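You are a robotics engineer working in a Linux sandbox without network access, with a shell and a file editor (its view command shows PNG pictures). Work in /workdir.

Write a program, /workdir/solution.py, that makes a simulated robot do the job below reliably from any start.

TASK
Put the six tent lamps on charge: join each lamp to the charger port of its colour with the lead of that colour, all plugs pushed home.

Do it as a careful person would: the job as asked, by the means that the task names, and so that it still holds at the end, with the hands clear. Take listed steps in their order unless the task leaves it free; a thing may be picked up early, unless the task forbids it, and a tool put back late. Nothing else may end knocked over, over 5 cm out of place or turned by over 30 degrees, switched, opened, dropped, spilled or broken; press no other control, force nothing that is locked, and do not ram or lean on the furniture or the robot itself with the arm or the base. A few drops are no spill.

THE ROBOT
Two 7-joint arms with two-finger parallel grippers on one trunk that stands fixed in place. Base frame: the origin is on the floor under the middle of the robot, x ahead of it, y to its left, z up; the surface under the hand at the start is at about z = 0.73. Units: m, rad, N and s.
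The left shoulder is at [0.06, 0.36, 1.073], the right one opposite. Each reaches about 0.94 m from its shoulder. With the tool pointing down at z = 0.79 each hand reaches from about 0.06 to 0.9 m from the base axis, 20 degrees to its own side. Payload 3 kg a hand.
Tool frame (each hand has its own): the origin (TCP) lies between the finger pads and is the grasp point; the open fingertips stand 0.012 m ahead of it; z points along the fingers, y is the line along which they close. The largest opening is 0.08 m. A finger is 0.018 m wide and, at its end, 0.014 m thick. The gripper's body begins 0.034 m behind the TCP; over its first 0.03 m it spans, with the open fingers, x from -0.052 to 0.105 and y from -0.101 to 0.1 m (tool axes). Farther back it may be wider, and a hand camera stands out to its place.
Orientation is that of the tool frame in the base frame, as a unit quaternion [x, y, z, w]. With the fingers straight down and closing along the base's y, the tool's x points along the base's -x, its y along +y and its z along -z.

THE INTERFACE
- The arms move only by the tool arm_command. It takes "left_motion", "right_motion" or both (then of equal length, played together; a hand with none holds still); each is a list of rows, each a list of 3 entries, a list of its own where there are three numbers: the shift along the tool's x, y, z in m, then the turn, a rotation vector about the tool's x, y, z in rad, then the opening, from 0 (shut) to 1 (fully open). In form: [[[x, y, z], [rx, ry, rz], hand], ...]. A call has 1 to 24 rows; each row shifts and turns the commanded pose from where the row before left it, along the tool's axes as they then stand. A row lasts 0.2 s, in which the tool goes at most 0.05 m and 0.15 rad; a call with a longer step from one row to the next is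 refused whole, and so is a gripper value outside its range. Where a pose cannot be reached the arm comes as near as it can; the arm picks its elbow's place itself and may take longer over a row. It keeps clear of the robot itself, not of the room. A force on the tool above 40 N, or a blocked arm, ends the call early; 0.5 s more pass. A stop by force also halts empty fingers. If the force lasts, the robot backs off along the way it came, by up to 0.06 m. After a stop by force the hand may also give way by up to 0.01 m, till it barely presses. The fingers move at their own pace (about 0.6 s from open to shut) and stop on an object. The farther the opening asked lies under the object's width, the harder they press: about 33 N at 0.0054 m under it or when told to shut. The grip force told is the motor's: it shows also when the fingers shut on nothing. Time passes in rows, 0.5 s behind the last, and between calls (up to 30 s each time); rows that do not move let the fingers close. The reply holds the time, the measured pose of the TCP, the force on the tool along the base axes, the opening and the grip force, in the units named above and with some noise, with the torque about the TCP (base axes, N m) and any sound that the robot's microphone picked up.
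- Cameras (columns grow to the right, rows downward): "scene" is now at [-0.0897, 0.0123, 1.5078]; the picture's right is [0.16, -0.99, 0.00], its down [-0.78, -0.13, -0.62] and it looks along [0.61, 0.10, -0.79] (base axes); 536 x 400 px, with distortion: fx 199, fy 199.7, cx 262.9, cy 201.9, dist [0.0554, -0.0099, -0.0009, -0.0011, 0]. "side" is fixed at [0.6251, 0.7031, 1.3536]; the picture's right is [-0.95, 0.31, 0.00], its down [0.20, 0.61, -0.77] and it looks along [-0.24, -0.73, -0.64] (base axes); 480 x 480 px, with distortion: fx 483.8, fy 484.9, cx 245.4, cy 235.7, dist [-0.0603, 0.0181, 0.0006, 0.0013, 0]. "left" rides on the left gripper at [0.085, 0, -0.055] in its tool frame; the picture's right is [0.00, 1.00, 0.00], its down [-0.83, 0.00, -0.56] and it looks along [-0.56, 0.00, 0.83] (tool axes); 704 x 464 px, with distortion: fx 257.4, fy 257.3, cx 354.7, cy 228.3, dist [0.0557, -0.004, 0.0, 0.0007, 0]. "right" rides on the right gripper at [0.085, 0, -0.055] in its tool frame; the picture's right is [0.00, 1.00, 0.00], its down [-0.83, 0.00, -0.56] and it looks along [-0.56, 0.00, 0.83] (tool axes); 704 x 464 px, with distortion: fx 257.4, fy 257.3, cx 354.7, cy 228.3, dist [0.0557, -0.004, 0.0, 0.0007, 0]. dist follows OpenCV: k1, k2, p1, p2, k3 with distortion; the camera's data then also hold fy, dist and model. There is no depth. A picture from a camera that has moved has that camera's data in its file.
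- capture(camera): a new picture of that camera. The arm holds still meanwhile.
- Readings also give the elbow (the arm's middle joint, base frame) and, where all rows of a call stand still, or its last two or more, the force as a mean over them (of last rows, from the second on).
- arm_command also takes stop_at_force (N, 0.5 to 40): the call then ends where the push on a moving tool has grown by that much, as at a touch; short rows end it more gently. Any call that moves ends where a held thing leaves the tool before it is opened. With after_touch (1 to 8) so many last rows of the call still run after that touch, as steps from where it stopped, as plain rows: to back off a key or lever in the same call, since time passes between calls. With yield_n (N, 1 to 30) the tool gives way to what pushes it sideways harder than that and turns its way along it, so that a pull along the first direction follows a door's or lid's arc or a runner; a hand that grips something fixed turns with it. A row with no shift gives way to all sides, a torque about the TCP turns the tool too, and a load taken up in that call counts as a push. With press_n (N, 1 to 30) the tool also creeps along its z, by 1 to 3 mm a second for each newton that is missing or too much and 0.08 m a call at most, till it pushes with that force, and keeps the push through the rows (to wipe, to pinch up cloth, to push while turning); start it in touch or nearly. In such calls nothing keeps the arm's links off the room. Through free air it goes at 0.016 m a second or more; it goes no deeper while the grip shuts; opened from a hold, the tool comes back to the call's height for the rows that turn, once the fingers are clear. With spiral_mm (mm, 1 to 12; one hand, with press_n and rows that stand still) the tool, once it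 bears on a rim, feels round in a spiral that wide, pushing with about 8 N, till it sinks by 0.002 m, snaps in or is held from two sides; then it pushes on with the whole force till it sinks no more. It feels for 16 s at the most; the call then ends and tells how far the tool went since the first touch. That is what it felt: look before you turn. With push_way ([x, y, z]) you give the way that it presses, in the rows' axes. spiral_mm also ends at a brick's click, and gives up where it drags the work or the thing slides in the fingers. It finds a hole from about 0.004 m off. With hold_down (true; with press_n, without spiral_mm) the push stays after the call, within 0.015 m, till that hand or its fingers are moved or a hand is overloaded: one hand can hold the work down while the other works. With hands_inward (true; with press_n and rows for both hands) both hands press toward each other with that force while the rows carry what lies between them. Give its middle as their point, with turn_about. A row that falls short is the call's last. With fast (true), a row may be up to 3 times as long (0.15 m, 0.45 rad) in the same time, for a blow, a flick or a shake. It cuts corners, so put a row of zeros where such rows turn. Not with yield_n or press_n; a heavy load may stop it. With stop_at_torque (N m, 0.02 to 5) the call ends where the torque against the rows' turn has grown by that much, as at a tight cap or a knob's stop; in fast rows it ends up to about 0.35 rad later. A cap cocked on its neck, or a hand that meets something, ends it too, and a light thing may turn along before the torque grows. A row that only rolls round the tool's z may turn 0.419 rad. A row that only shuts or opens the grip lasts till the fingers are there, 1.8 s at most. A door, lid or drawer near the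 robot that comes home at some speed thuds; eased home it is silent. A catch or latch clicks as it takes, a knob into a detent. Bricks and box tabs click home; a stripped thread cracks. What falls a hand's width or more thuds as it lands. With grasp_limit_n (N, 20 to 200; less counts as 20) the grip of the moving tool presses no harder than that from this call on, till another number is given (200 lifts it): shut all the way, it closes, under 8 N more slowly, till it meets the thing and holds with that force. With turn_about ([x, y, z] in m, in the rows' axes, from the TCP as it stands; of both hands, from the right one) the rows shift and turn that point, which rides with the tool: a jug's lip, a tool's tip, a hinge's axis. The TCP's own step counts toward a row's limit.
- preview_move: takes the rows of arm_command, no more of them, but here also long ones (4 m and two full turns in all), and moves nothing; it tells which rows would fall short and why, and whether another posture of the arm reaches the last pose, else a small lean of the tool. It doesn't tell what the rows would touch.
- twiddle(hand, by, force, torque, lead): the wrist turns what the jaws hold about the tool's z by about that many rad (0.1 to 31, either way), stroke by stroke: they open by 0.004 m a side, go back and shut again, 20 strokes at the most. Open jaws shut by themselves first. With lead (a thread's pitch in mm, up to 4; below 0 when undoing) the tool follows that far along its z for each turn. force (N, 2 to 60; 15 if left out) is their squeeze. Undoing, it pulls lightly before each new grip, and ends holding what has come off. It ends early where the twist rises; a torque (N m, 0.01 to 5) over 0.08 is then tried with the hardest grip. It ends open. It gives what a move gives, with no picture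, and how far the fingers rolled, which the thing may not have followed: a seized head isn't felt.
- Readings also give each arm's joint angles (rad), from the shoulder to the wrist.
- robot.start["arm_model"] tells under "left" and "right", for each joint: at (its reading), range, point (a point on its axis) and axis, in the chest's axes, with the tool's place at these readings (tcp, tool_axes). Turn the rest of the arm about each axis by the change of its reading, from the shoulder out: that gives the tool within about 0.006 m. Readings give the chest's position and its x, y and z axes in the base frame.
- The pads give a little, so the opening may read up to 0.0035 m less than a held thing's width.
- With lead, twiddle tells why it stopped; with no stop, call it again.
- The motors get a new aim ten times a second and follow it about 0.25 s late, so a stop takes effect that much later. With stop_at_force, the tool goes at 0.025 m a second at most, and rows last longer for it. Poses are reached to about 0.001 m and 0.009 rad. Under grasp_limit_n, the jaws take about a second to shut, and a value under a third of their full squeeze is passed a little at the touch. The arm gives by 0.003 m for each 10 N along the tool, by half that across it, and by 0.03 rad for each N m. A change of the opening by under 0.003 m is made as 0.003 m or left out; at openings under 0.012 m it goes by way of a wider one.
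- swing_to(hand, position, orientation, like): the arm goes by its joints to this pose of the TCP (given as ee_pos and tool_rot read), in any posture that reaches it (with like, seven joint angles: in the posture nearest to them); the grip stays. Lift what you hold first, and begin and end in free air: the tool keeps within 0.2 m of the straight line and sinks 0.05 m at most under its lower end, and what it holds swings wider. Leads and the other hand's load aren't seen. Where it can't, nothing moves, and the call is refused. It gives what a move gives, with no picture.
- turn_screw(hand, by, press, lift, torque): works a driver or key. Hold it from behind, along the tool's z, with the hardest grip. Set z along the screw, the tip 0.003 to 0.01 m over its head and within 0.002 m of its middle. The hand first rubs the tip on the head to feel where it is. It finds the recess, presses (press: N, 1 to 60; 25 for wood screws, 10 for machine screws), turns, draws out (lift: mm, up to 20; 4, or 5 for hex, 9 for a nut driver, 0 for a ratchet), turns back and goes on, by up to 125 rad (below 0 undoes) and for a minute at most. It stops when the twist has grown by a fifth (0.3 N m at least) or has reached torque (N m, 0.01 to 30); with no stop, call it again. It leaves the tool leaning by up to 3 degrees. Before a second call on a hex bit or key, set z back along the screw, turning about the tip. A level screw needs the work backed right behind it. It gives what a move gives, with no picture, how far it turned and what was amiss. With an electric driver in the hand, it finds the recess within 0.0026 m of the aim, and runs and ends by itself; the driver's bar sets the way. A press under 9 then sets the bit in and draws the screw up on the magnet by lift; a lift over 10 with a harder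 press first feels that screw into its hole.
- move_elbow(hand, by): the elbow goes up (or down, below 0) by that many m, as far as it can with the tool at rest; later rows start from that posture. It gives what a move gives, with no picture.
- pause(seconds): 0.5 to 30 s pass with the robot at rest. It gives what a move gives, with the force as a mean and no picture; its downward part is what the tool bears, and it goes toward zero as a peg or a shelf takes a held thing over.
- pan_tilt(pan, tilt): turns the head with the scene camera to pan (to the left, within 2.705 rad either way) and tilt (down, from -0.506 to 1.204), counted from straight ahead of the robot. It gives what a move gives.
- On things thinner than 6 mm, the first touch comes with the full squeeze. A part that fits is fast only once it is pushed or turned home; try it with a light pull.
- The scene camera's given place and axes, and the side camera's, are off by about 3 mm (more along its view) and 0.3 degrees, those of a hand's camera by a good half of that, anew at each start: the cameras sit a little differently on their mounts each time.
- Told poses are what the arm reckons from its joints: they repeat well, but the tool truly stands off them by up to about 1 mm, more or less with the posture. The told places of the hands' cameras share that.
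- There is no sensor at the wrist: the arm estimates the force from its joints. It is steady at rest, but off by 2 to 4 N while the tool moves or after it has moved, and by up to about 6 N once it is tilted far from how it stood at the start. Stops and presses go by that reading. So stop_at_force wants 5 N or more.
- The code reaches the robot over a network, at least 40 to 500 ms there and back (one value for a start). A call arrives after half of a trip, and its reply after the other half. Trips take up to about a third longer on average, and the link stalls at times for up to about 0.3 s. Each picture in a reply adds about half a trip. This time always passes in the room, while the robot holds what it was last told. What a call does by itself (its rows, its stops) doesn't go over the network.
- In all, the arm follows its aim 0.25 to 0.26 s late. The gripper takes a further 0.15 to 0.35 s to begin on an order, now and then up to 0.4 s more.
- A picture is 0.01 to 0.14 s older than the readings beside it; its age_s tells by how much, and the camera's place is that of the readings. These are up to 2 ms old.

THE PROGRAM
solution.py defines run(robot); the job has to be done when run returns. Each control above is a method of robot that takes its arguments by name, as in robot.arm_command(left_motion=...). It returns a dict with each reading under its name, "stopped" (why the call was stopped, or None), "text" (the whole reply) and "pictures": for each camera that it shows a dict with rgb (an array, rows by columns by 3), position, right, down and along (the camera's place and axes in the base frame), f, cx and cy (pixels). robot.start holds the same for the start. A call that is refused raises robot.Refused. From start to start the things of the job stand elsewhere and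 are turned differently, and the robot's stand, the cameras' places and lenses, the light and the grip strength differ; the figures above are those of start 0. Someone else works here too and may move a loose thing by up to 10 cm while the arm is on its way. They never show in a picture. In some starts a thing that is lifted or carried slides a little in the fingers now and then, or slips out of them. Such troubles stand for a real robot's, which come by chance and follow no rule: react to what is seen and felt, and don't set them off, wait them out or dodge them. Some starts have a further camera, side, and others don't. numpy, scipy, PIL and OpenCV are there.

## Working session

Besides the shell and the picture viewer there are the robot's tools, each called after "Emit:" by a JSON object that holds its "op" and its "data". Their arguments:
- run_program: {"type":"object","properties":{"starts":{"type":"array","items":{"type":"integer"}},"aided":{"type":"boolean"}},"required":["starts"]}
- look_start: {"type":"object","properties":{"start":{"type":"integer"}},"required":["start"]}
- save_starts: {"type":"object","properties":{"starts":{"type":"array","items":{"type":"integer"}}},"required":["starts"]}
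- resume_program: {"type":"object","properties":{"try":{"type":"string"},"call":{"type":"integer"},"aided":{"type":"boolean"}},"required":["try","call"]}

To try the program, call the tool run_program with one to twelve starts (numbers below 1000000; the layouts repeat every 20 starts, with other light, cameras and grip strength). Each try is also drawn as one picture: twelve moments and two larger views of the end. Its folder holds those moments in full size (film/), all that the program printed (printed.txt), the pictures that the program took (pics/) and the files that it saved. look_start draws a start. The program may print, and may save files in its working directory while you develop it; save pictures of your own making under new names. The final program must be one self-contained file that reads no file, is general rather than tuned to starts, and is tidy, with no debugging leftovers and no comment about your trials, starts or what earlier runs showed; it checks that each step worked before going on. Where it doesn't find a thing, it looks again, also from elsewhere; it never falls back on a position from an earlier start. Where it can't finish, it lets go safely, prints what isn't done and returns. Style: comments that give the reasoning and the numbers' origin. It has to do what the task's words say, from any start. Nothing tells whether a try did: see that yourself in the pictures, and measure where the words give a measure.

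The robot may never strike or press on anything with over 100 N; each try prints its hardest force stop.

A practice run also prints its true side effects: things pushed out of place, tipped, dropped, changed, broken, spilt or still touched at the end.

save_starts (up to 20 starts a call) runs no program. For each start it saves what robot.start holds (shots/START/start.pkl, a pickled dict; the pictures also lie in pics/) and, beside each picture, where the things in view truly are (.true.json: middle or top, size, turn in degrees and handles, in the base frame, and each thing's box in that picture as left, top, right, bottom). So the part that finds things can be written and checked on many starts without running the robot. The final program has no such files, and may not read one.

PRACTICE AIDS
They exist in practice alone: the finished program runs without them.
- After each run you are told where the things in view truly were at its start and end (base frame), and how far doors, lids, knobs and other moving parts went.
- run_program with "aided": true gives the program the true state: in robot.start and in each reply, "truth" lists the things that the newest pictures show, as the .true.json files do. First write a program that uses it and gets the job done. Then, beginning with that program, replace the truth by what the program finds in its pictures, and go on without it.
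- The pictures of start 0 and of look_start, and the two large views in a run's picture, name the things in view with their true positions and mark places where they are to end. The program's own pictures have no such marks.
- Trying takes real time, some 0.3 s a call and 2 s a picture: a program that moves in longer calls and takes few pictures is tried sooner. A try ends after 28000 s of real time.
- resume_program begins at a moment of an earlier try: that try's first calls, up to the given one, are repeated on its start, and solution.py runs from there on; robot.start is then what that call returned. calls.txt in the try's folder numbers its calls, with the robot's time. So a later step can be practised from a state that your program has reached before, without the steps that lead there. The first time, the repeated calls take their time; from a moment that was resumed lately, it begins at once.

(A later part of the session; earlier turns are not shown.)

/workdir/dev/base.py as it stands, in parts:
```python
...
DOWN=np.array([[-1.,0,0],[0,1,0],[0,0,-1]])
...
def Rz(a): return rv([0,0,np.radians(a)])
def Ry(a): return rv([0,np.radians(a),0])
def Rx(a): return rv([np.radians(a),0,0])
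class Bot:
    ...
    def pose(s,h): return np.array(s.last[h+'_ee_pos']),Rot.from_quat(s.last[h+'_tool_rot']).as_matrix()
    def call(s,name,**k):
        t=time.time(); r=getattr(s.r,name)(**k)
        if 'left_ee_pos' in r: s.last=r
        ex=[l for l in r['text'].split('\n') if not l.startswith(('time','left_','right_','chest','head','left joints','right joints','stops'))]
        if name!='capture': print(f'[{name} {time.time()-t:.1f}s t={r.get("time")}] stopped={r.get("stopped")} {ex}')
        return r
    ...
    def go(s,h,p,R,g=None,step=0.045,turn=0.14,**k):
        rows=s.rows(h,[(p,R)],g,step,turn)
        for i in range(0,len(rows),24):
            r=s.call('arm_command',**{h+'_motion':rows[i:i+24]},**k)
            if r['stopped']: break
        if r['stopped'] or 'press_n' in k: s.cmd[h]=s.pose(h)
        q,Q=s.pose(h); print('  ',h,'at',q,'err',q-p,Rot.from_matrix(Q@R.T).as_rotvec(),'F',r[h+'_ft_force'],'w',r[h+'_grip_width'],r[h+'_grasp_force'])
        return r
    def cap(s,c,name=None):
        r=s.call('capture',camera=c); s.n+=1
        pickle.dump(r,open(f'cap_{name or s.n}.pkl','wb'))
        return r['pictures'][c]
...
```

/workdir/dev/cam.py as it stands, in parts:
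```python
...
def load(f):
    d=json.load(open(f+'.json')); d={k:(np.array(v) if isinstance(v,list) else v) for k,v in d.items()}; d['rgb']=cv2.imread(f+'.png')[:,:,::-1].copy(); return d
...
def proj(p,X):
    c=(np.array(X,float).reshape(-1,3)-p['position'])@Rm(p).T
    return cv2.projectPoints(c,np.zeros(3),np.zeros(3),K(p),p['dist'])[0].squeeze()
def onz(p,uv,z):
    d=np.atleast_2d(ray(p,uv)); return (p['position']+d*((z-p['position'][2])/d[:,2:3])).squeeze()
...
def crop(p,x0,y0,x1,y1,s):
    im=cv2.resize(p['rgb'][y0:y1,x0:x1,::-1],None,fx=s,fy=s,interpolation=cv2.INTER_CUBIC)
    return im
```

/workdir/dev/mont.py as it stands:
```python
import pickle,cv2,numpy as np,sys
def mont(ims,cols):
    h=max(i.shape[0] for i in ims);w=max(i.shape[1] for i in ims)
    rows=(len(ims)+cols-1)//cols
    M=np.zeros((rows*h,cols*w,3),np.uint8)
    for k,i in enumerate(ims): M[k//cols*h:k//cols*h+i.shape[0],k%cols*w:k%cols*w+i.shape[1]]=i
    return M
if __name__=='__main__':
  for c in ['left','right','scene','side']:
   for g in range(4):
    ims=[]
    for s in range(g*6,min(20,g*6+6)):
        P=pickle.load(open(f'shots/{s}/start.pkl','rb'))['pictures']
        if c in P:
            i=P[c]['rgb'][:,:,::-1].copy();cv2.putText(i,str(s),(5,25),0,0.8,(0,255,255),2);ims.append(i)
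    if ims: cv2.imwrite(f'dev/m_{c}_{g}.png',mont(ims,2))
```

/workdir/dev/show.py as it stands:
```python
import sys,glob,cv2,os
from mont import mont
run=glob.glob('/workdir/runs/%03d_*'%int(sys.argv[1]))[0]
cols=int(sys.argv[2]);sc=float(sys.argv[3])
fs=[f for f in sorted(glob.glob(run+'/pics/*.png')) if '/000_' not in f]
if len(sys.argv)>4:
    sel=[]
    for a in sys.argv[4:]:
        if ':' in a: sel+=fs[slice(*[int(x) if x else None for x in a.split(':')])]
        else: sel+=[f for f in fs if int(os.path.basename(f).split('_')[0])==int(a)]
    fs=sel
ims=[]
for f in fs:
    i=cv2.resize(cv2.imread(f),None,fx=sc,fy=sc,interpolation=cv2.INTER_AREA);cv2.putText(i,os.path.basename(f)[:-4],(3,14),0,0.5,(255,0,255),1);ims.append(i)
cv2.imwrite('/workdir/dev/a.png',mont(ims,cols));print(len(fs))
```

```bash
cd /workdir; ls runs; cut -c1-170 runs/005*/printed.txt; python3 dev/show.py 5 4 0.66
```

```text
002_start0
003_start0
004_start0
005_start0
005_start20
[arm_command 3.8s t=3.0] stopped=None []
   right at [ 0.4496 -0.1993  0.9503] err [-0.0004  0.0007  0.0003] [-0.     -0.0055 -0.0015] F [-0.2, -2.3, -0.5] w 0.08 0.0
[arm_command 2.5s t=5.0] stopped=None []
   left at [0.5349 0.4174 0.8447] err [-0.0004  0.0004  0.0003] [-0.0016  0.0012 -0.0042] F [-1.2, -0.3, 1.3] w 0.0302 0.1
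[arm_command 1.4s t=6.4] stopped=None []
   left at [0.5647 0.4175 0.754 ] err [-0.0006  0.0005 -0.0004] [ 0.0042 -0.0008 -0.0016] F [-3.3, 1.1, 1.8] w 0.0302 0.0
[arm_command 2.9s t=8.3] stopped=None []
   left at [0.565  0.4172 0.7461] err [-0.0003  0.0002 -0.0003] [ 0.0022 -0.003  -0.0018] F [-1.6, 1.0, 1.3] w 0.0302 0.1
[arm_command 1.5s t=9.1] stopped=None []
   left at [0.565  0.4172 0.7452] err [-0.0003  0.0002 -0.0002] [ 0.0022 -0.003  -0.0018] F [-2.0, 0.6, 2.0] w 0.0302 0.0
[arm_command 1.7s t=9.9] stopped=None []
   left at [0.5648 0.417  0.7444] err [-0.0005  0.     -0.    ] [ 0.0022 -0.003  -0.0018] F [-1.7, 0.8, 1.8] w 0.0302 0.0
[arm_command 1.6s t=10.7] stopped=None []
   left at [0.5649 0.417  0.7442] err [-0.0004  0.      0.0008] [ 0.0022 -0.003  -0.0018] F [-1.3, 0.8, 3.8] w 0.0302 0.0
[arm_command 4.1s t=12.3] stopped=None []
   left at [0.5645 0.4174 0.7442] err [-0.0008  0.0004  0.0008] [ 0.0022 -0.0008 -0.0018] F [-3.3, 0.3, 3.4] w 0.0021 33.4
[arm_command 3.9s t=13.6] stopped=None []
   left at [0.5452 0.397  0.8035] err [-0.0001  0.     -0.0009] [ 0.002  -0.003   0.0002] F [0.6, 0.9, -0.7] w 0.0019 33.1
[arm_command 7.6s t=16.4] stopped=None []
   left at [0.5251 0.2172 0.9942] err [-0.0002  0.0002 -0.0002] [ 0.0022 -0.0008 -0.0018] F [-0.2, 1.4, -1.2] w 0.0019 33.2
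[arm_command 4.0s t=19.0] stopped=None []
   left at [0.4599 0.1009 0.9893] err [-0.0001  0.0009 -0.0007] [ 0.0022 -0.003  -0.0018] F [0.7, 2.1, 0.3] w 0.0019 33.2
[arm_command 3.7s t=21.0] stopped=None []
   left at [0.4595 0.1302 0.9195] err [-0.0005  0.0002 -0.0005] [ 0.0002 -0.003  -0.002 ] F [-0.5, 0.6, -0.3] w 0.0019 32.8
[arm_command 4.8s t=23.2] stopped=None []
   left at [0.4596 0.2499 0.8495] err [-0.0004 -0.0001 -0.0005] [ 0.0022 -0.001  -0.0018] F [-0.4, -0.7, 0.9] w 0.0019 33.3
[arm_command 4.1s t=25.2] stopped=None []
   left at [0.4595 0.3101 0.7542] err [-0.0005  0.0001 -0.0008] [ 0.0002 -0.001  -0.002 ] F [-0.2, 0.1, 0.7] w 0.0019 33.2
[arm_command 3.7s t=26.6] stopped=None []
   left at [0.4596 0.31   0.7543] err [-0.0004  0.     -0.0007] [ 0.0022 -0.001  -0.0018] F [-0.1, 0.2, 0.4] w 0.0239 0.1
[arm_command 4.4s t=28.4] stopped=None []
   left at [0.5193 0.2008 0.9492] err [-0.0007  0.0008 -0.0008] [-0.002  0.002  0.004] F [-0.6, 1.6, -0.6] w 0.0 25.9
[arm_command 2.4s t=30.7] stopped=None []
   left at [0.5845 0.4103 0.9001] err [-0.0005  0.0003  0.0001] [-0.004  0.     0.002] F [-1.8, -0.1, -0.5] w 0.0 25.4
[arm_command 1.3s t=31.7] stopped=None []
   left at [0.584  0.4101 0.8273] err [-0.001   0.0001 -0.0007] [-0.002  0.     0.004] F [-1.0, 1.0, 0.9] w 0.0 25.5
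[arm_command 1.8s t=33.2] stopped=None []
   left at [0.5921 0.4105 0.8274] err [ 0.0001  0.0005 -0.0006] [-0.002  0.     0.004] F [-1.7, 0.8, 0.5] w 0.0 25.4
[arm_command 1.2s t=34.2] stopped=None []
   left at [0.5945 0.4097 0.8274] err [-0.0005 -0.0003 -0.0006] [-0.002  0.     0.004] F [-1.6, 0.7, 0.7] w 0.0 26.5
[arm_command 1.7s t=35.2] stopped=None []
   left at [0.5971 0.4103 0.8274] err [-0.0009  0.0003 -0.0006] [-0.002  0.     0.004] F [-2.1, 0.7, 0.6] w 0.0 26.1
[arm_command 1.1s t=36.4] stopped=None []
   left at [0.5794 0.4103 0.8272] err [-0.0006  0.0003 -0.0008] [-0.002 -0.002  0.004] F [-0.1, 1.2, -0.5] w 0.0 26.1
[arm_command 1.5s t=37.9] stopped=None []
   left at [0.6199 0.2999 0.9197] err [-0.0001 -0.0001 -0.0003] [ 0.002 -0.002 -0.002] F [-2.3, 1.4, -2.3] w 0.08 0.1
[arm_command 4.3s t=3.0] stopped=None []
   right at [ 0.4496 -0.2001  0.9505] err [-0.0004 -0.0001  0.0005] [-0.     -0.0042  0.0047] F [-1.0, -0.3, 0.0] w 0.08 0.0
[arm_command 2.2s t=4.7] stopped=None []
   left at [0.5357 0.417  0.8452] err [0.0004 0.     0.0008] [ 0.0004  0.0012 -0.004 ] F [-0.5, 1.2, -1.9] w 0.0303 0.0
[arm_command 1.9s t=6.2] stopped=None []
   left at [0.5648 0.417  0.7544] err [-0.0005  0.     -0.    ] [ 0.0024  0.0012 -0.0038] F [-1.2, 2.4, -2.6] w 0.0303 0.1
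[arm_command 1.9s t=8.1] stopped=None []
   left at [0.5657 0.417  0.7465] err [0.0004 0.     0.0001] [ 0.0024  0.0012 -0.0038] F [-2.6, 1.5, -0.9] w 0.0303 0.1
[arm_command 1.2s t=9.0] stopped=None []
   left at [0.5657 0.4169 0.7456] err [ 0.0004 -0.0001  0.0002] [ 0.0024  0.0012 -0.0038] F [-1.9, 1.4, 0.2] w 0.0303 0.0
[arm_command 1.6s t=9.8] stopped=None []
   left at [0.5653 0.4169 0.7445] err [-0.     -0.0001  0.0001] [ 0.0024  0.0012 -0.0038] F [-2.2, 0.9, -1.1] w 0.0303 0.1
[arm_command 1.7s t=10.7] stopped=None []
   left at [0.5651 0.417  0.7442] err [-0.0002  0.      0.0008] [ 0.0024  0.0012 -0.0038] F [-2.3, 0.4, 0.6] w 0.0303 0.0
[arm_command 3.7s t=12.2] stopped=None []
   left at [0.5658 0.4168 0.744 ] err [ 0.0005 -0.0002  0.0006] [ 0.0004 -0.001  -0.004 ] F [-1.0, 0.6, 1.2] w 0.0023 27.1
[arm_command 2.9s t=13.6] stopped=None []
   left at [0.5455 0.3969 0.8042] err [ 0.0002 -0.0001 -0.0002] [ 0.0004  0.0012 -0.004 ] F [-1.1, 1.2, -3.0] w 0.0023 26.9
[arm_command 7.6s t=16.6] stopped=None []
   left at [0.5253 0.2171 0.9946] err [-0.      0.0001  0.0002] [ 0.002  -0.0008  0.0002] F [-0.7, 2.6, -3.0] w 0.0023 27.0
[arm_command 6.5s t=19.5] stopped=None []
   left at [0.46   0.1007 0.9895] err [ 0.      0.0007 -0.0005] [ 0.002  -0.0008  0.0002] F [-0.6, 0.4, -2.8] w 0.0023 27.1
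[arm_command 2.6s t=21.7] stopped=None []
   left at [0.4599 0.13   0.9196] err [-0.0001  0.     -0.0004] [ 0.002  -0.001   0.0002] F [-1.4, 1.1, -3.4] w 0.0023 26.9
[arm_command 4.2s t=24.0] stopped=None []
   left at [0.4597 0.25   0.8494] err [-0.0003  0.     -0.0006] [ 0.0022 -0.001  -0.0018] F [-0.3, 0.5, -3.6] w 0.0023 26.9
[arm_command 3.0s t=26.1] stopped=None []
   left at [0.4596 0.3097 0.755 ] err [-0.0004 -0.0003  0.    ] [ 0.0002 -0.001  -0.002 ] F [0.0, 2.0, -1.7] w 0.0023 27.2
[arm_command 1.9s t=27.4] stopped=None []
   left at [0.4595 0.3098 0.755 ] err [-0.0005 -0.0002  0.    ] [ 0.0022 -0.0008 -0.0018] F [0.8, 2.0, -1.5] w 0.0243 0.1
[arm_command 3.7s t=29.3] stopped=None []
   left at [0.5194 0.1998 0.9491] err [-0.0006 -0.0002 -0.0009] [ 0.004  0.002 -0.002] F [1.8, 0.3, -2.0] w 0.0 19.5
[arm_command 2.3s t=31.7] stopped=None []
   left at [0.5845 0.4103 0.8997] err [-0.0005  0.0003 -0.0003] [ 0.     0.    -0.004] F [-0.4, 1.1, -1.8] w 0.0 19.4
[arm_command 1.6s t=32.9] stopped=None []
   left at [0.5846 0.41   0.8275] err [-0.0004  0.     -0.0005] [ 0.002  0.    -0.002] F [-2.1, 1.9, -1.1] w 0.0 19.8
[arm_command 1.9s t=34.4] stopped=None []
   left at [0.5917 0.4098 0.8282] err [-0.0003 -0.0002  0.0002] [ 0.002  0.    -0.002] F [-0.1, 1.4, -1.5] w 0.0 19.0
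[arm_command 1.8s t=35.4] stopped=None []
   left at [0.5944 0.4104 0.8283] err [-0.0006  0.0004  0.0003] [ 0.002  0.    -0.002] F [0.4, 2.6, -3.4] w 0.0 19.5
[arm_command 1.7s t=36.5] stopped=None []
   left at [0.598  0.4101 0.828 ] err [0.     0.0001 0.    ] [ 0.002  0.    -0.002] F [-1.1, 0.1, -0.3] w 0.0 19.7
[arm_command 1.5s t=37.9] stopped=None []
   left at [0.5799 0.4104 0.8276] err [-0.0001  0.0004 -0.0004] [ 0.002 -0.002 -0.004] F [1.6, 2.8, -1.7] w 0.0 19.7
[arm_command 1.7s t=39.3] stopped=None []
   left at [0.6194 0.2999 0.9197] err [-0.0006 -0.0001 -0.0003] [ 0.004 -0.002  0.002] F [-0.9, 1.0, -2.8] w 0.08 0.1
20
```

View /workdir/dev/a.png

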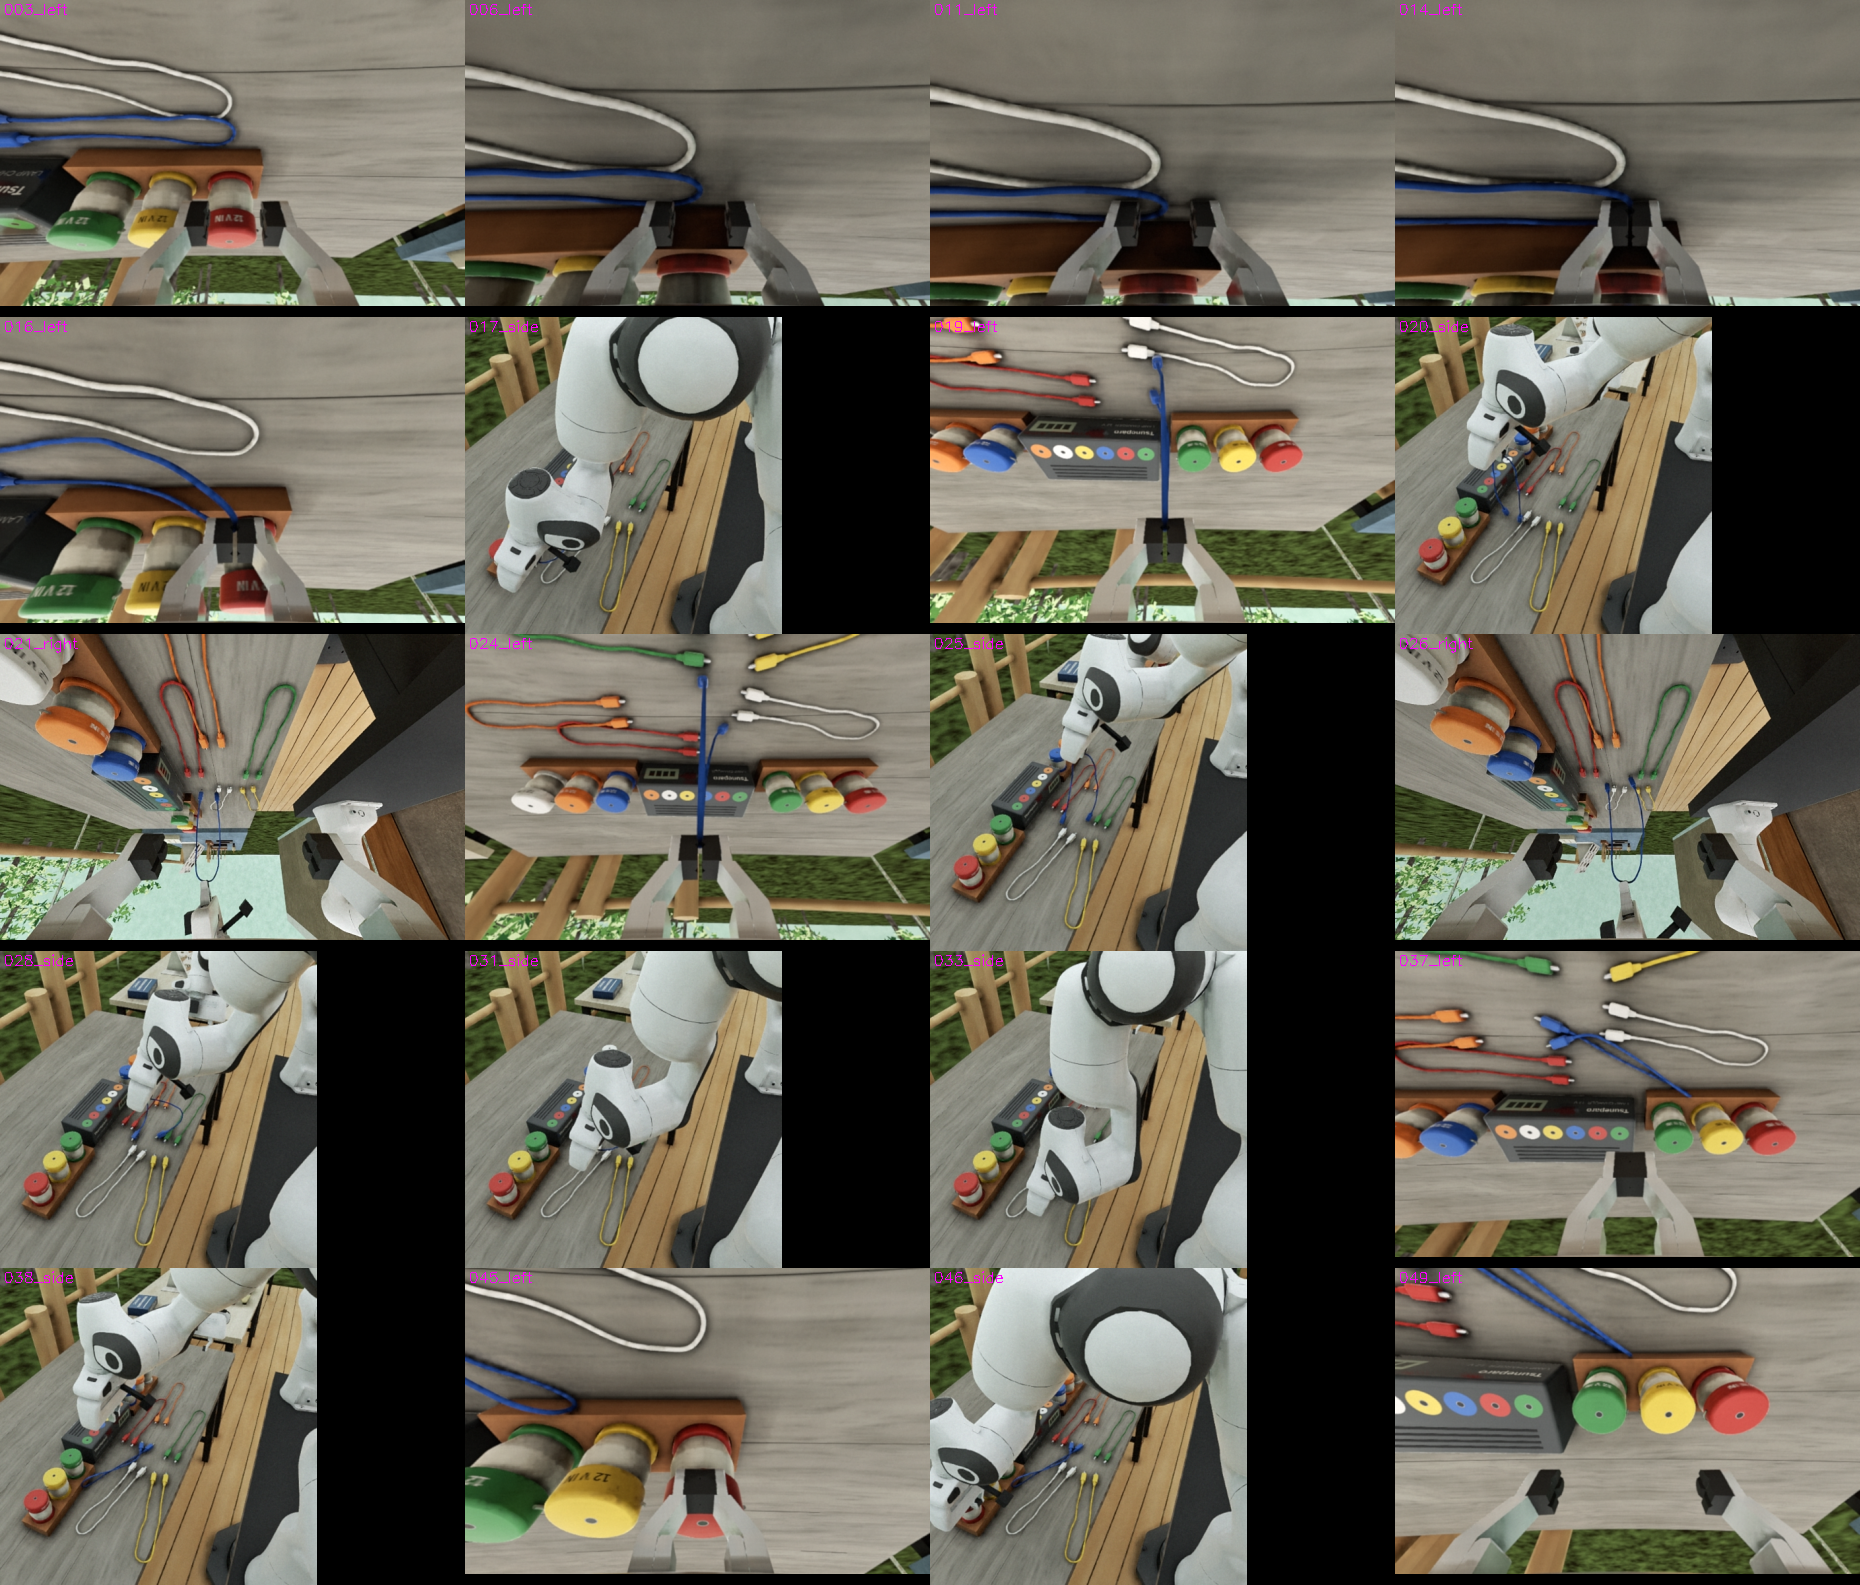

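```bash
cd /workdir; cat >> dev/base.py <<'E'
import builtins
def print(*a):
    with open('log.txt','a') as f: builtins.print(*a,file=f)
E
cat dev/base.py > solution.py; cat >> solution.py <<'E'
def run(robot):
    b=Bot(robot)
    b.go('right',[0.45,-0.30,0.95],Rx(30)@Rz(90)@DOWN)
    b.go('left',[0.585,0.41,0.90],DOWN,g=0)
    b.go('left',[0.59,0.41,0.822],DOWN)
    for x in (0.596,0.599,0.602): 
        r=b.go('left',[x,0.41,0.822],DOWN,step=0.002)
        if abs(r['left_ft_force'][0])>8: break
    b.cap('left')
    b.go('left',[0.58,0.41,0.822],DOWN)
    b.go('left',[0.52,0.3,0.90],DOWN,g=0.019/0.08)
    # rolled grasp of the blue plug at d=0.063
    c=np.array([0.544,0.179,0.73])
    R=Ry(-17)@Rz(90)@DOWN
    p=c+[0,0,0.008]-R@[0,0,0.012]
    b.go('left',p+[0,0,0.08],R); b.cap('left')
    b.go('left',p+[0,0,0.008],R); b.cap('left')
    for dz in (0.004,0.002,0.001,0.0,-0.001,-0.002):
        r=b.go('left',p+[0,0,dz],R,step=0.002)
        if r['left_ft_force'][2]>6: break
    b.cap('left');b.cap('right')
    b.go('left',b.cmd['left'][0]+[0,0,0.001],R,g=0); b.cap('left')
    b.go('left',p+[-0.02,0,0.06],R); b.cap('left')
    R=Rz(90)@DOWN
    b.go('left',[0.47,0.10,0.78],R)
    b.go('left',[0.47,0.10,0.7475],R); b.cap('left')
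    b.go('left',[0.47,0.10,0.7475],R,g=0.02/0.08)
    R=Rz(90)@Ry(45)@DOWN
    b.go('left',[0.47,0.104,0.76],R)
    b.go('left',[0.47,0.104,0.7458],R); b.cap('left')
    b.go('left',[0.47,0.104,0.7458],R,g=0); b.cap('left')
    b.go('left',[0.47,0.104,0.86],R)
    R=Rz(10)@Ry(-45)@DOWN
    hole=np.array([0.632,0.113,0.7988])+[0.002,0.002,0]
    tip=0.027*np.array([.707,0,.707])-0.0093*np.array([.707,0,-.707])
    b.go('left',hole+[-0.05,0,0.04]-R@tip,R); b.cap('left')
    b.go('left',hole+[0,0,0.003]-R@tip,R); b.cap('left')
    r=b.call('arm_command',left_motion=[[[0,0,0],[0,0,0],0]]*2,press_n=20,spiral_mm=5,push_way=[.707,0,.707]);print(r['text'])
    b.cmd['left']=b.pose('left');b.cap('left')
    q,R=b.cmd['left']
    b.go('left',q,R,g=0.022/0.08)
    b.go('left',q-R[:,2]*0.06,R);b.cap('left')
E
```

```text
(no output)
```

Emit:
{"op": "run_program", "data": {"starts": [0]}}

```text
start 0: the program ran to its end; ended at 50 s after 44 calls; force stops 0; side effects: none; picture: runs/006_start0/film.png
truly, at the start (base frame, m): red lead middle [0.539, -0.05, 0.733]; red plug middle [0.534, 0.084, 0.736], turned 53.0 degrees; red plug middle [0.568, 0.082, 0.736], turned 122.0 degrees; yellow lead middle [0.377, 0.317, 0.733]; yellow plug middle [0.39, 0.184, 0.736], turned 154.0 degrees; yellow plug middle [0.423, 0.191, 0.736], turned 155.0 degrees; green lead middle [0.388, -0.038, 0.733]; green plug middle [0.385, 0.096, 0.736], turned 76.0 degrees; green plug middle [0.418, 0.093, 0.736], turned 104.0 degrees; blue lead middle [0.559, 0.311, 0.733]; blue plug middle [0.544, 0.179, 0.736], turned 22.0 degrees; blue plug middle [0.572, 0.178, 0.736], turned 9.0 degrees; orange lead middle [0.501, -0.172, 0.733]; orange plug middle [0.474,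 -0.04, 0.736], turned 105.0 degrees; orange plug middle [0.508, -0.038, 0.737], turned -84.0 degrees; white lead middle [0.508, 0.312, 0.733]
truly, at the end (base frame, m): red lead middle [0.539, -0.05, 0.733]; red plug middle [0.534, 0.084, 0.736], turned 53.0 degrees; red plug middle [0.568, 0.082, 0.736], turned 122.0 degrees; yellow lead middle [0.377, 0.317, 0.733]; yellow plug middle [0.39, 0.184, 0.736], turned 154.0 degrees; yellow plug middle [0.423, 0.191, 0.736], turned 155.0 degrees; green lead middle [0.388, -0.038, 0.733]; green plug middle [0.385, 0.096, 0.736], turned 76.0 degrees; green plug middle [0.418, 0.093, 0.736], turned 104.0 degrees; blue lead middle [0.606, 0.234, 0.833]; blue plug middle [0.632, 0.112, 0.814], turned -169.0 degrees; blue plug middle [0.575, 0.176, 0.736], turned -44.0 degrees; orange lead middle [0.501, -0.172, 0.733]; orange plug middle [0.474, -0.04, 0.736], turned 105.0 degrees; orange plug middle [0.508, -0.038, 0.737], turned -84.0 degrees; white lead middle [0.507, 0.312, 0.733]
```

```bash
cd /workdir; grep -v '^right\|^chest\|^head' runs/006*/log.txt | cut -c1-330 | sed 's/err.*F/F/; s/stopped=None//' | paste -s -d' \n' | cut -c1-400; python3 dev/show.py 6 4 0.66
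```

```text
[arm_command 2.4s t=3.0]  []    right at [ 0.4499 -0.3003  0.9501] F [-0.1, -2.2, -0.6] w 0.08 0.0
[arm_command 1.4s t=4.8]  []    left at [0.5841 0.4101 0.9005] F [-0.2, -0.4, -0.8] w 0.0 25.1
[arm_command 0.9s t=6.0]  []    left at [0.5896 0.4101 0.8218] F [-0.4, 0.6, -0.2] w 0.0 25.6
[arm_command 2.0s t=7.4]  []    left at [0.5956 0.4099 0.8217] F [-2.2, 0.3, -0.7] w 0.0 25.5
[arm_command 1.3s t=8.4]  []    left at [0.598  0.4103 0.8223] F [-2.5, -0.2, -0.2] w 0.0 25.5
[arm_command 1.2s t=9.4]  []    left at [0.6013 0.41   0.8222] F [-2.9, 0.9, 0.7] w 0.0 25.3
[arm_command 0.9s t=10.5]  []    left at [0.5794 0.4101 0.8224] F [0.1, 1.1, -0.5] w 0.0 25.3
[arm_command 0.9s t=12.0]  []    left at [0.5197 0.3002 0.8998] F [-0.5, 1.3, -1.4] w 0.0189 0.0
[arm_command 1.9s t=15.0]  []    left at [0.5402 0.1797 0.8294] F [-0.2, 0.3, 1.0] w 0.0189 0.1
[arm_command 0.7s t=16.2]  []    left at [0.5403 0.1783 0.7571] F [-0.9, 0.7, 0.5] w 0.0189 0.0
[arm_command 0.8s t=17.6]  []    left at [0.5406 0.1793 0.7527] F [-1.6, -0.2, 1.3] w 0.0189 0.1
[arm_command 1.0s t=18.7]  []    left at [0.5405 0.1792 0.7509] F [-0.7, -0.4, 1.7] w 0.0189 0.1
[arm_command 0.5s t=19.5]  []    left at [0.5403 0.1792 0.7499] F [-0.3, 0.2, 1.8] w 0.0189 0.0
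[arm_command 0.6s t=20.4]  []    left at [0.5404 0.1792 0.7487] F [-1.4, 0.2, 3.5] w 0.0189 0.1
[arm_command 0.6s t=21.2]  []    left at [0.5405 0.1792 0.7487] F [-1.0, 0.4, 4.2] w 0.0189 0.2
[arm_command 0.6s t=22.0]  []    left at [0.5405 0.1792 0.7487] F [-1.6, 0.6, 6.9] w 0.0189 0.0
[arm_command 1.5s t=23.7]  []    left at [0.5405 0.1791 0.7496] F [-1.7, 0.4, 5.8] w 0.0126 32.8
[arm_command 2.1s t=24.9]  []    left at [0.5207 0.1792 0.8086] F [-0.6, 0.6, -1.3] w 0.012 33.6
[arm_command 2.5s t=26.4]  []    left at [0.4693 0.1004 0.7795] F [-0.9, 1.0, -0.7] w 0.012 33.0
[arm_command 1.7s t=27.2]  []    left at [0.4696 0.1    0.7493] F [-5.7, 2.3, 11.5] w 0.012 32.5
[arm_command 1.7s t=29.5]  []    left at [0.4697 0.1001 0.7494] F [-1.2, 0.8, -0.9] w 0.0197 0.1
[arm_command 1.3s t=31.3]  []    left at [0.4696 0.1036 0.7598] F [-0.8, 1.1, -0.8] w 0.0197 0.0
[arm_command 1.0s t=32.2]  []    left at [0.4703 0.1042 0.7471] F [-1.5, 0.8, 7.9] w 0.0197 0.1
[arm_command 2.7s t=33.6]  []    left at [0.47   0.1042 0.7471] F [0.2, 1.0, 6.2] w 0.0124 33.0
[arm_command 3.0s t=35.0]  []    left at [0.4692 0.1046 0.8595] F [0.6, 1.6, -0.8] w 0.0124 33.2
[arm_command 7.8s t=39.4]  []    left at [0.5747 0.1143 0.8649] F [-1.0, 0.6, 2.0] w 0.0124 32.8
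[arm_command 2.8s t=40.7]  []    left at [0.6249 0.1146 0.8272] F [0.2, 1.9, 1.0] w 0.0124 32.4
[arm_command 13.1s t=46.9] stopped=stopped in row 2 (left hand): it sank and bears again, or is held from two sides; the commanded pose is now the measured one ['the left tool went since the first touch: [-0.0024, -0.005, -0.0091]', 'heard: snap', 'stopped in row 2 (left hand): it sank and bears again, or is held from two sides; time: 46.9
left_ee_pos: [0.6223, 0.1101, 0.8151] left_tool_rot: [-0.08, 0.918, 0.032, 0.387]
left_ft_force: [0.4, -0.1, 3.7] left_mean force: [-0.94, 1.65, 10.17]
left_ft_torque: [0.13, 0.09, 0.04] left_grip_width: 0.0124
left_grasp_force: 33.2 left_joint angles: [1.438, 1.007, -1.025, 2.244, -0.435, -0.291, 1.539]
left_elbow: [0.168, 0.082, 1.2049] left joints allow a turn about the tool's z of: [6.283, -2.443]
the left tool went since the first touch: [-0.0024, -0.005, -0.0091] heard: snap
stopped in row 2 (left hand): it sank and bears again, or is held from two sides; the commanded pose is now the measured one [arm_command 3.0s t=48.9]  []
   left at [0.6225 0.1089 0.8153] F [-0.1, 1.0, 2.1] w 0.0223 0.1 [arm_command 0.9s t=49.9]  []
   left at [0.5804 0.1022 0.8568] F [0.7, 1.2, 0.9] w 0.0223 0.1
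14
```

View /workdir/dev/a.png

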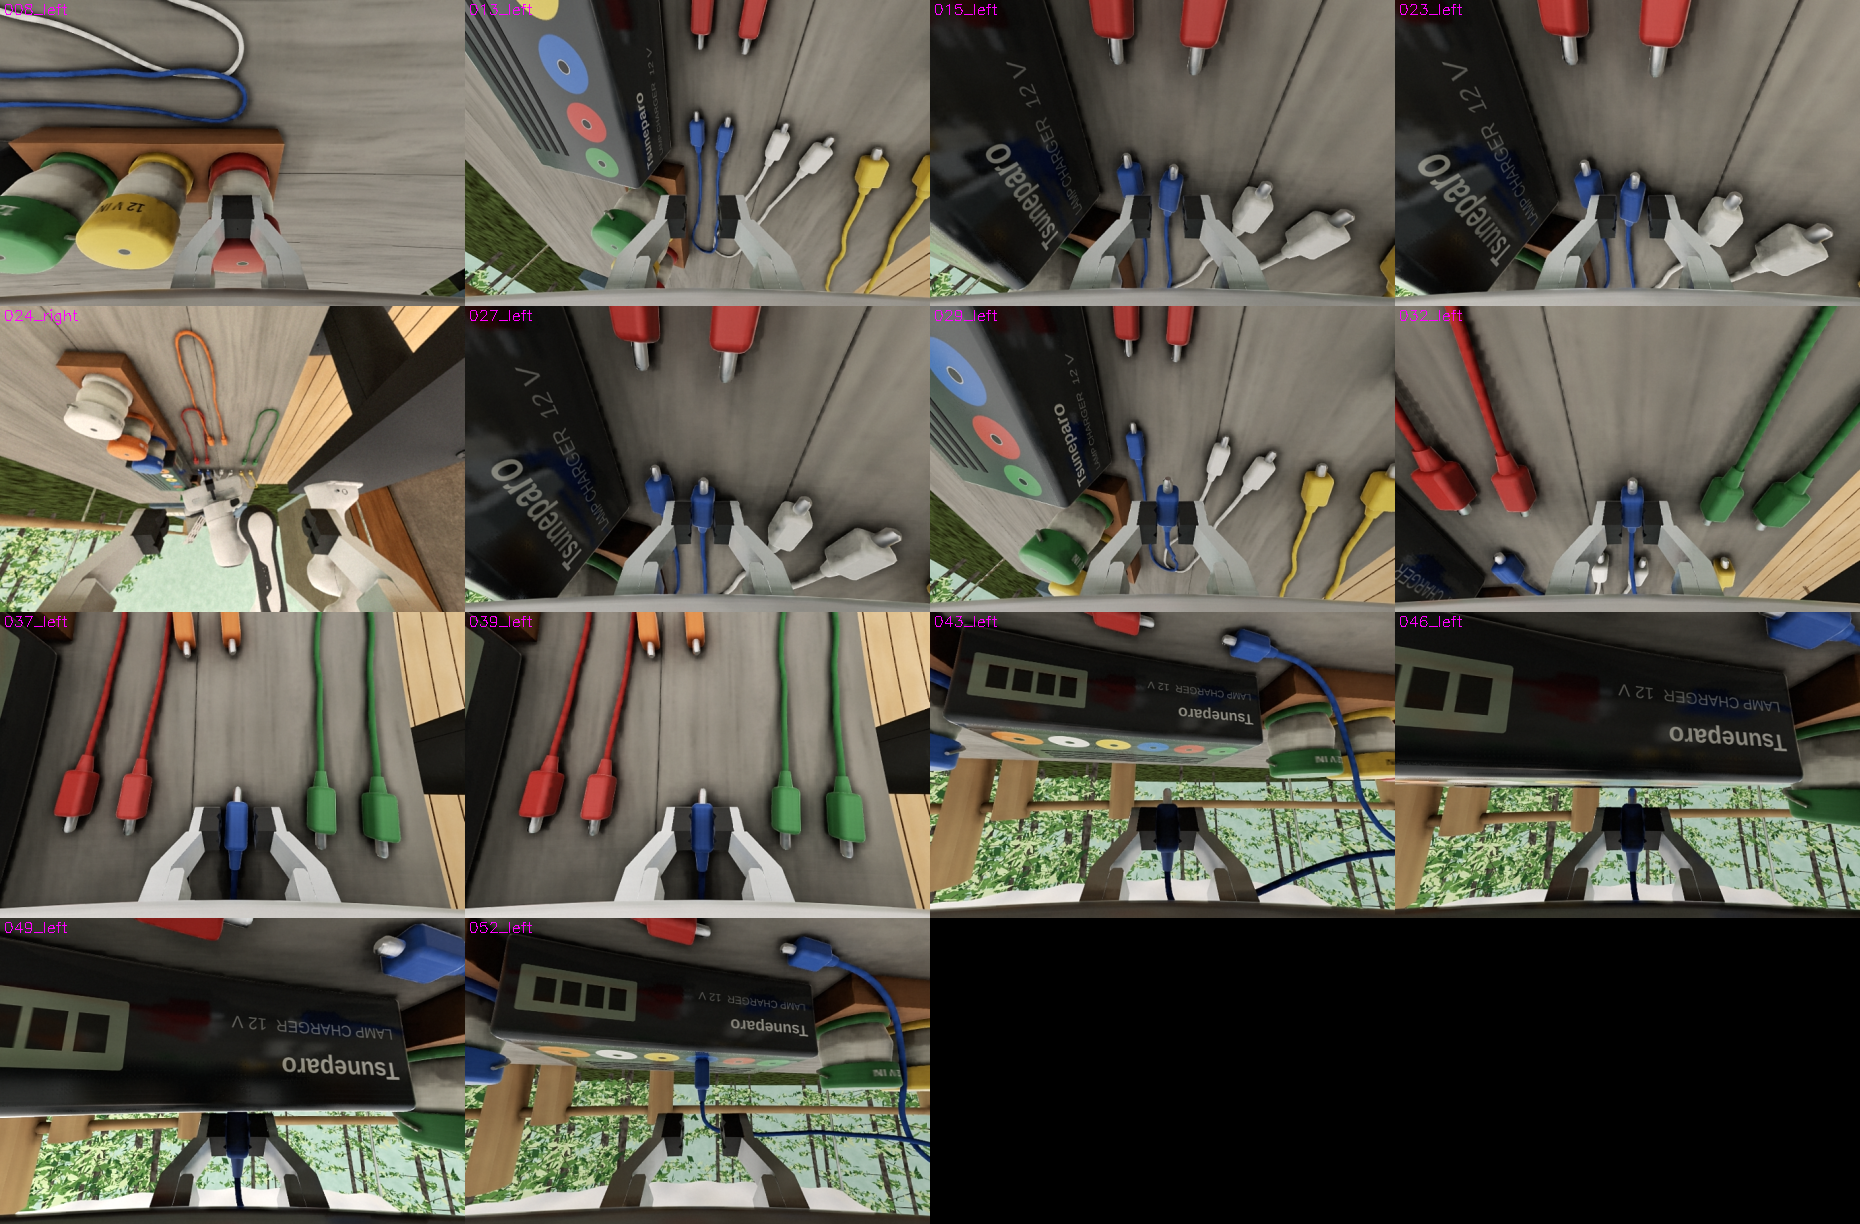

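```bash
cd /workdir/dev; python3 -c "
from cam import *
from mont import mont
a=load('../runs/002_start0/pics/006_left');b=load('../runs/006_start0/pics/006_left')
print(onz(a,[(523,216),(416,217),(313,217)],.824), onz(a,[(275,126),(546,132)],0.748))
print(onz(b,[(367,399),(188,381)],.824), onz(b,[(14,217),(430,217)],0.748))
print(proj(b,[[0.5871,0.2311,0.748],[0.5935,0.4563,0.748]]))
cv2.imwrite('a.png',mont([crop(b,0,150,500,464,2)],1))
"
```

```text
Traceback (most recent call last):
  File "<string>", line 4, in <module>
    a=load('../runs/002_start0/pics/006_left');b=load('../runs/006_start0/pics/006_left')
                                                 ~~~~^^^^^^^^^^^^^^^^^^^^^^^^^^^^^^^^^^^^
  File "/workdir/dev/cam.py", line 4, in load
    d=json.load(open(f+'.json')); d={k:(np.array(v) if isinstance(v,list) else v) for k,v in d.items()}; d['rgb']=cv2.imread(f+'.png')[:,:,::-1].copy(); return d
                ~~~~^^^^^^^^^^^
FileNotFoundError: [Errno 2] No such file or directory: '../runs/006_start0/pics/006_left.json'
```

View /workdir/dev/a.png

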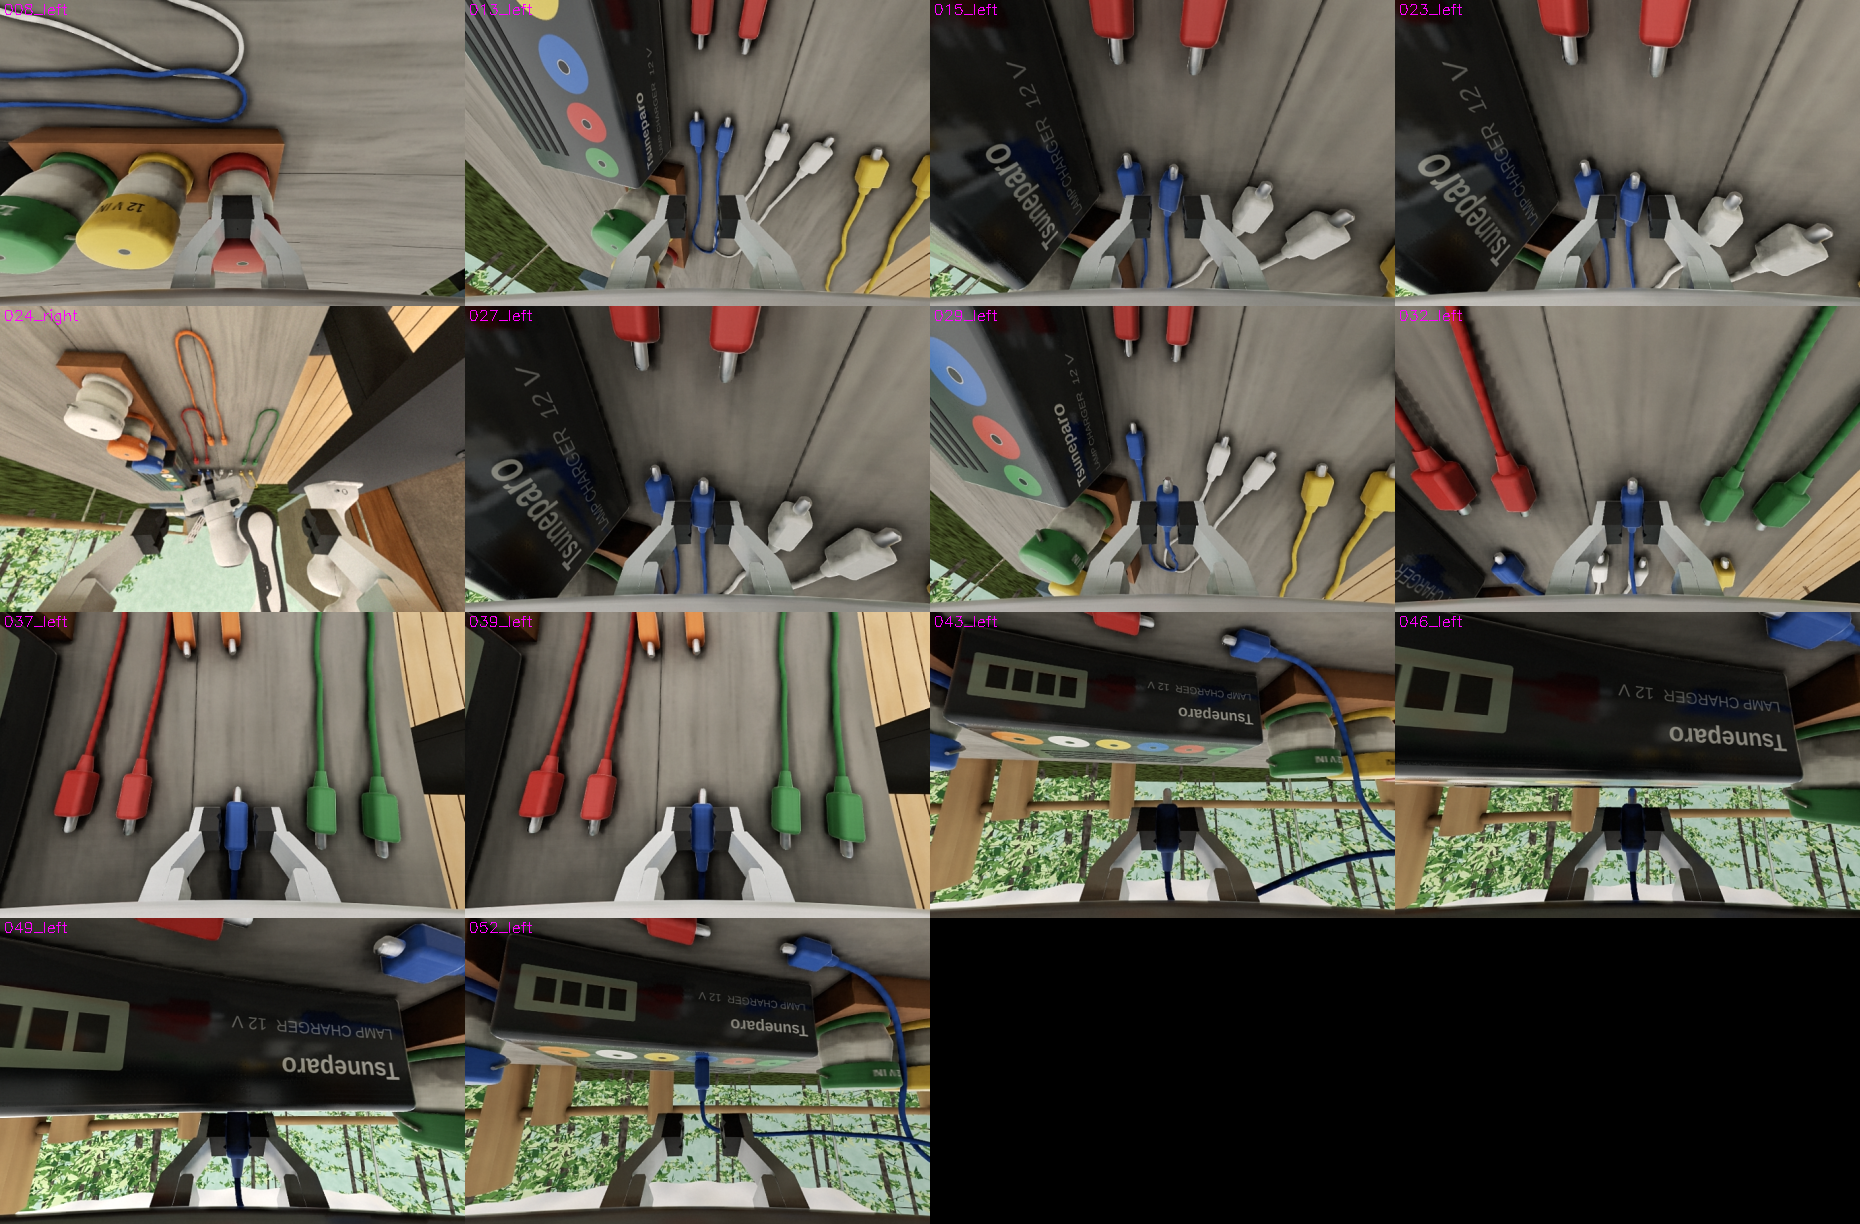

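```bash
cd /workdir/dev; python3 -c "
from cam import *
a=load('../runs/002_start0/pics/006_left');b=load('../runs/006_start0/pics/008_left')
print(onz(a,[(523,216),(416,217),(313,217)],.824), onz(a,[(275,126),(546,132)],0.748))
print(onz(b,[(367,399),(188,381)],.824), onz(b,[(14,217),(430,217)],0.748))
"
```

```text
[[0.6284 0.4114 0.824 ]
 [0.6291 0.34   0.824 ]
 [0.6291 0.2688 0.824 ]] [[0.5871 0.2311 0.748 ]
 [0.5935 0.4563 0.748 ]]
[[0.6435 0.4149 0.824 ]
 [0.6264 0.3433 0.824 ]] [[0.5979 0.221  0.748 ]
 [0.5966 0.4534 0.748 ]]
```

```bash
cd /workdir/dev; python3 -c "
from cam import *
b=load('../runs/006_start0/pics/008_left')
im=b['rgb'][:,:,::-1].copy()
for uv in proj(b,[[0.5871,0.2311,0.748],[0.5935,0.4563,0.748],[0.6284,0.4114,0.824],[0.6291,0.34,0.824]]): cv2.drawMarker(im,tuple(int(round(x)) for x in uv),(255,0,255),0,7,1)
cv2.imwrite('a.png',cv2.resize(im[150:,:500],None,fx=2,fy=2))
"
```

```text
(no output)
```

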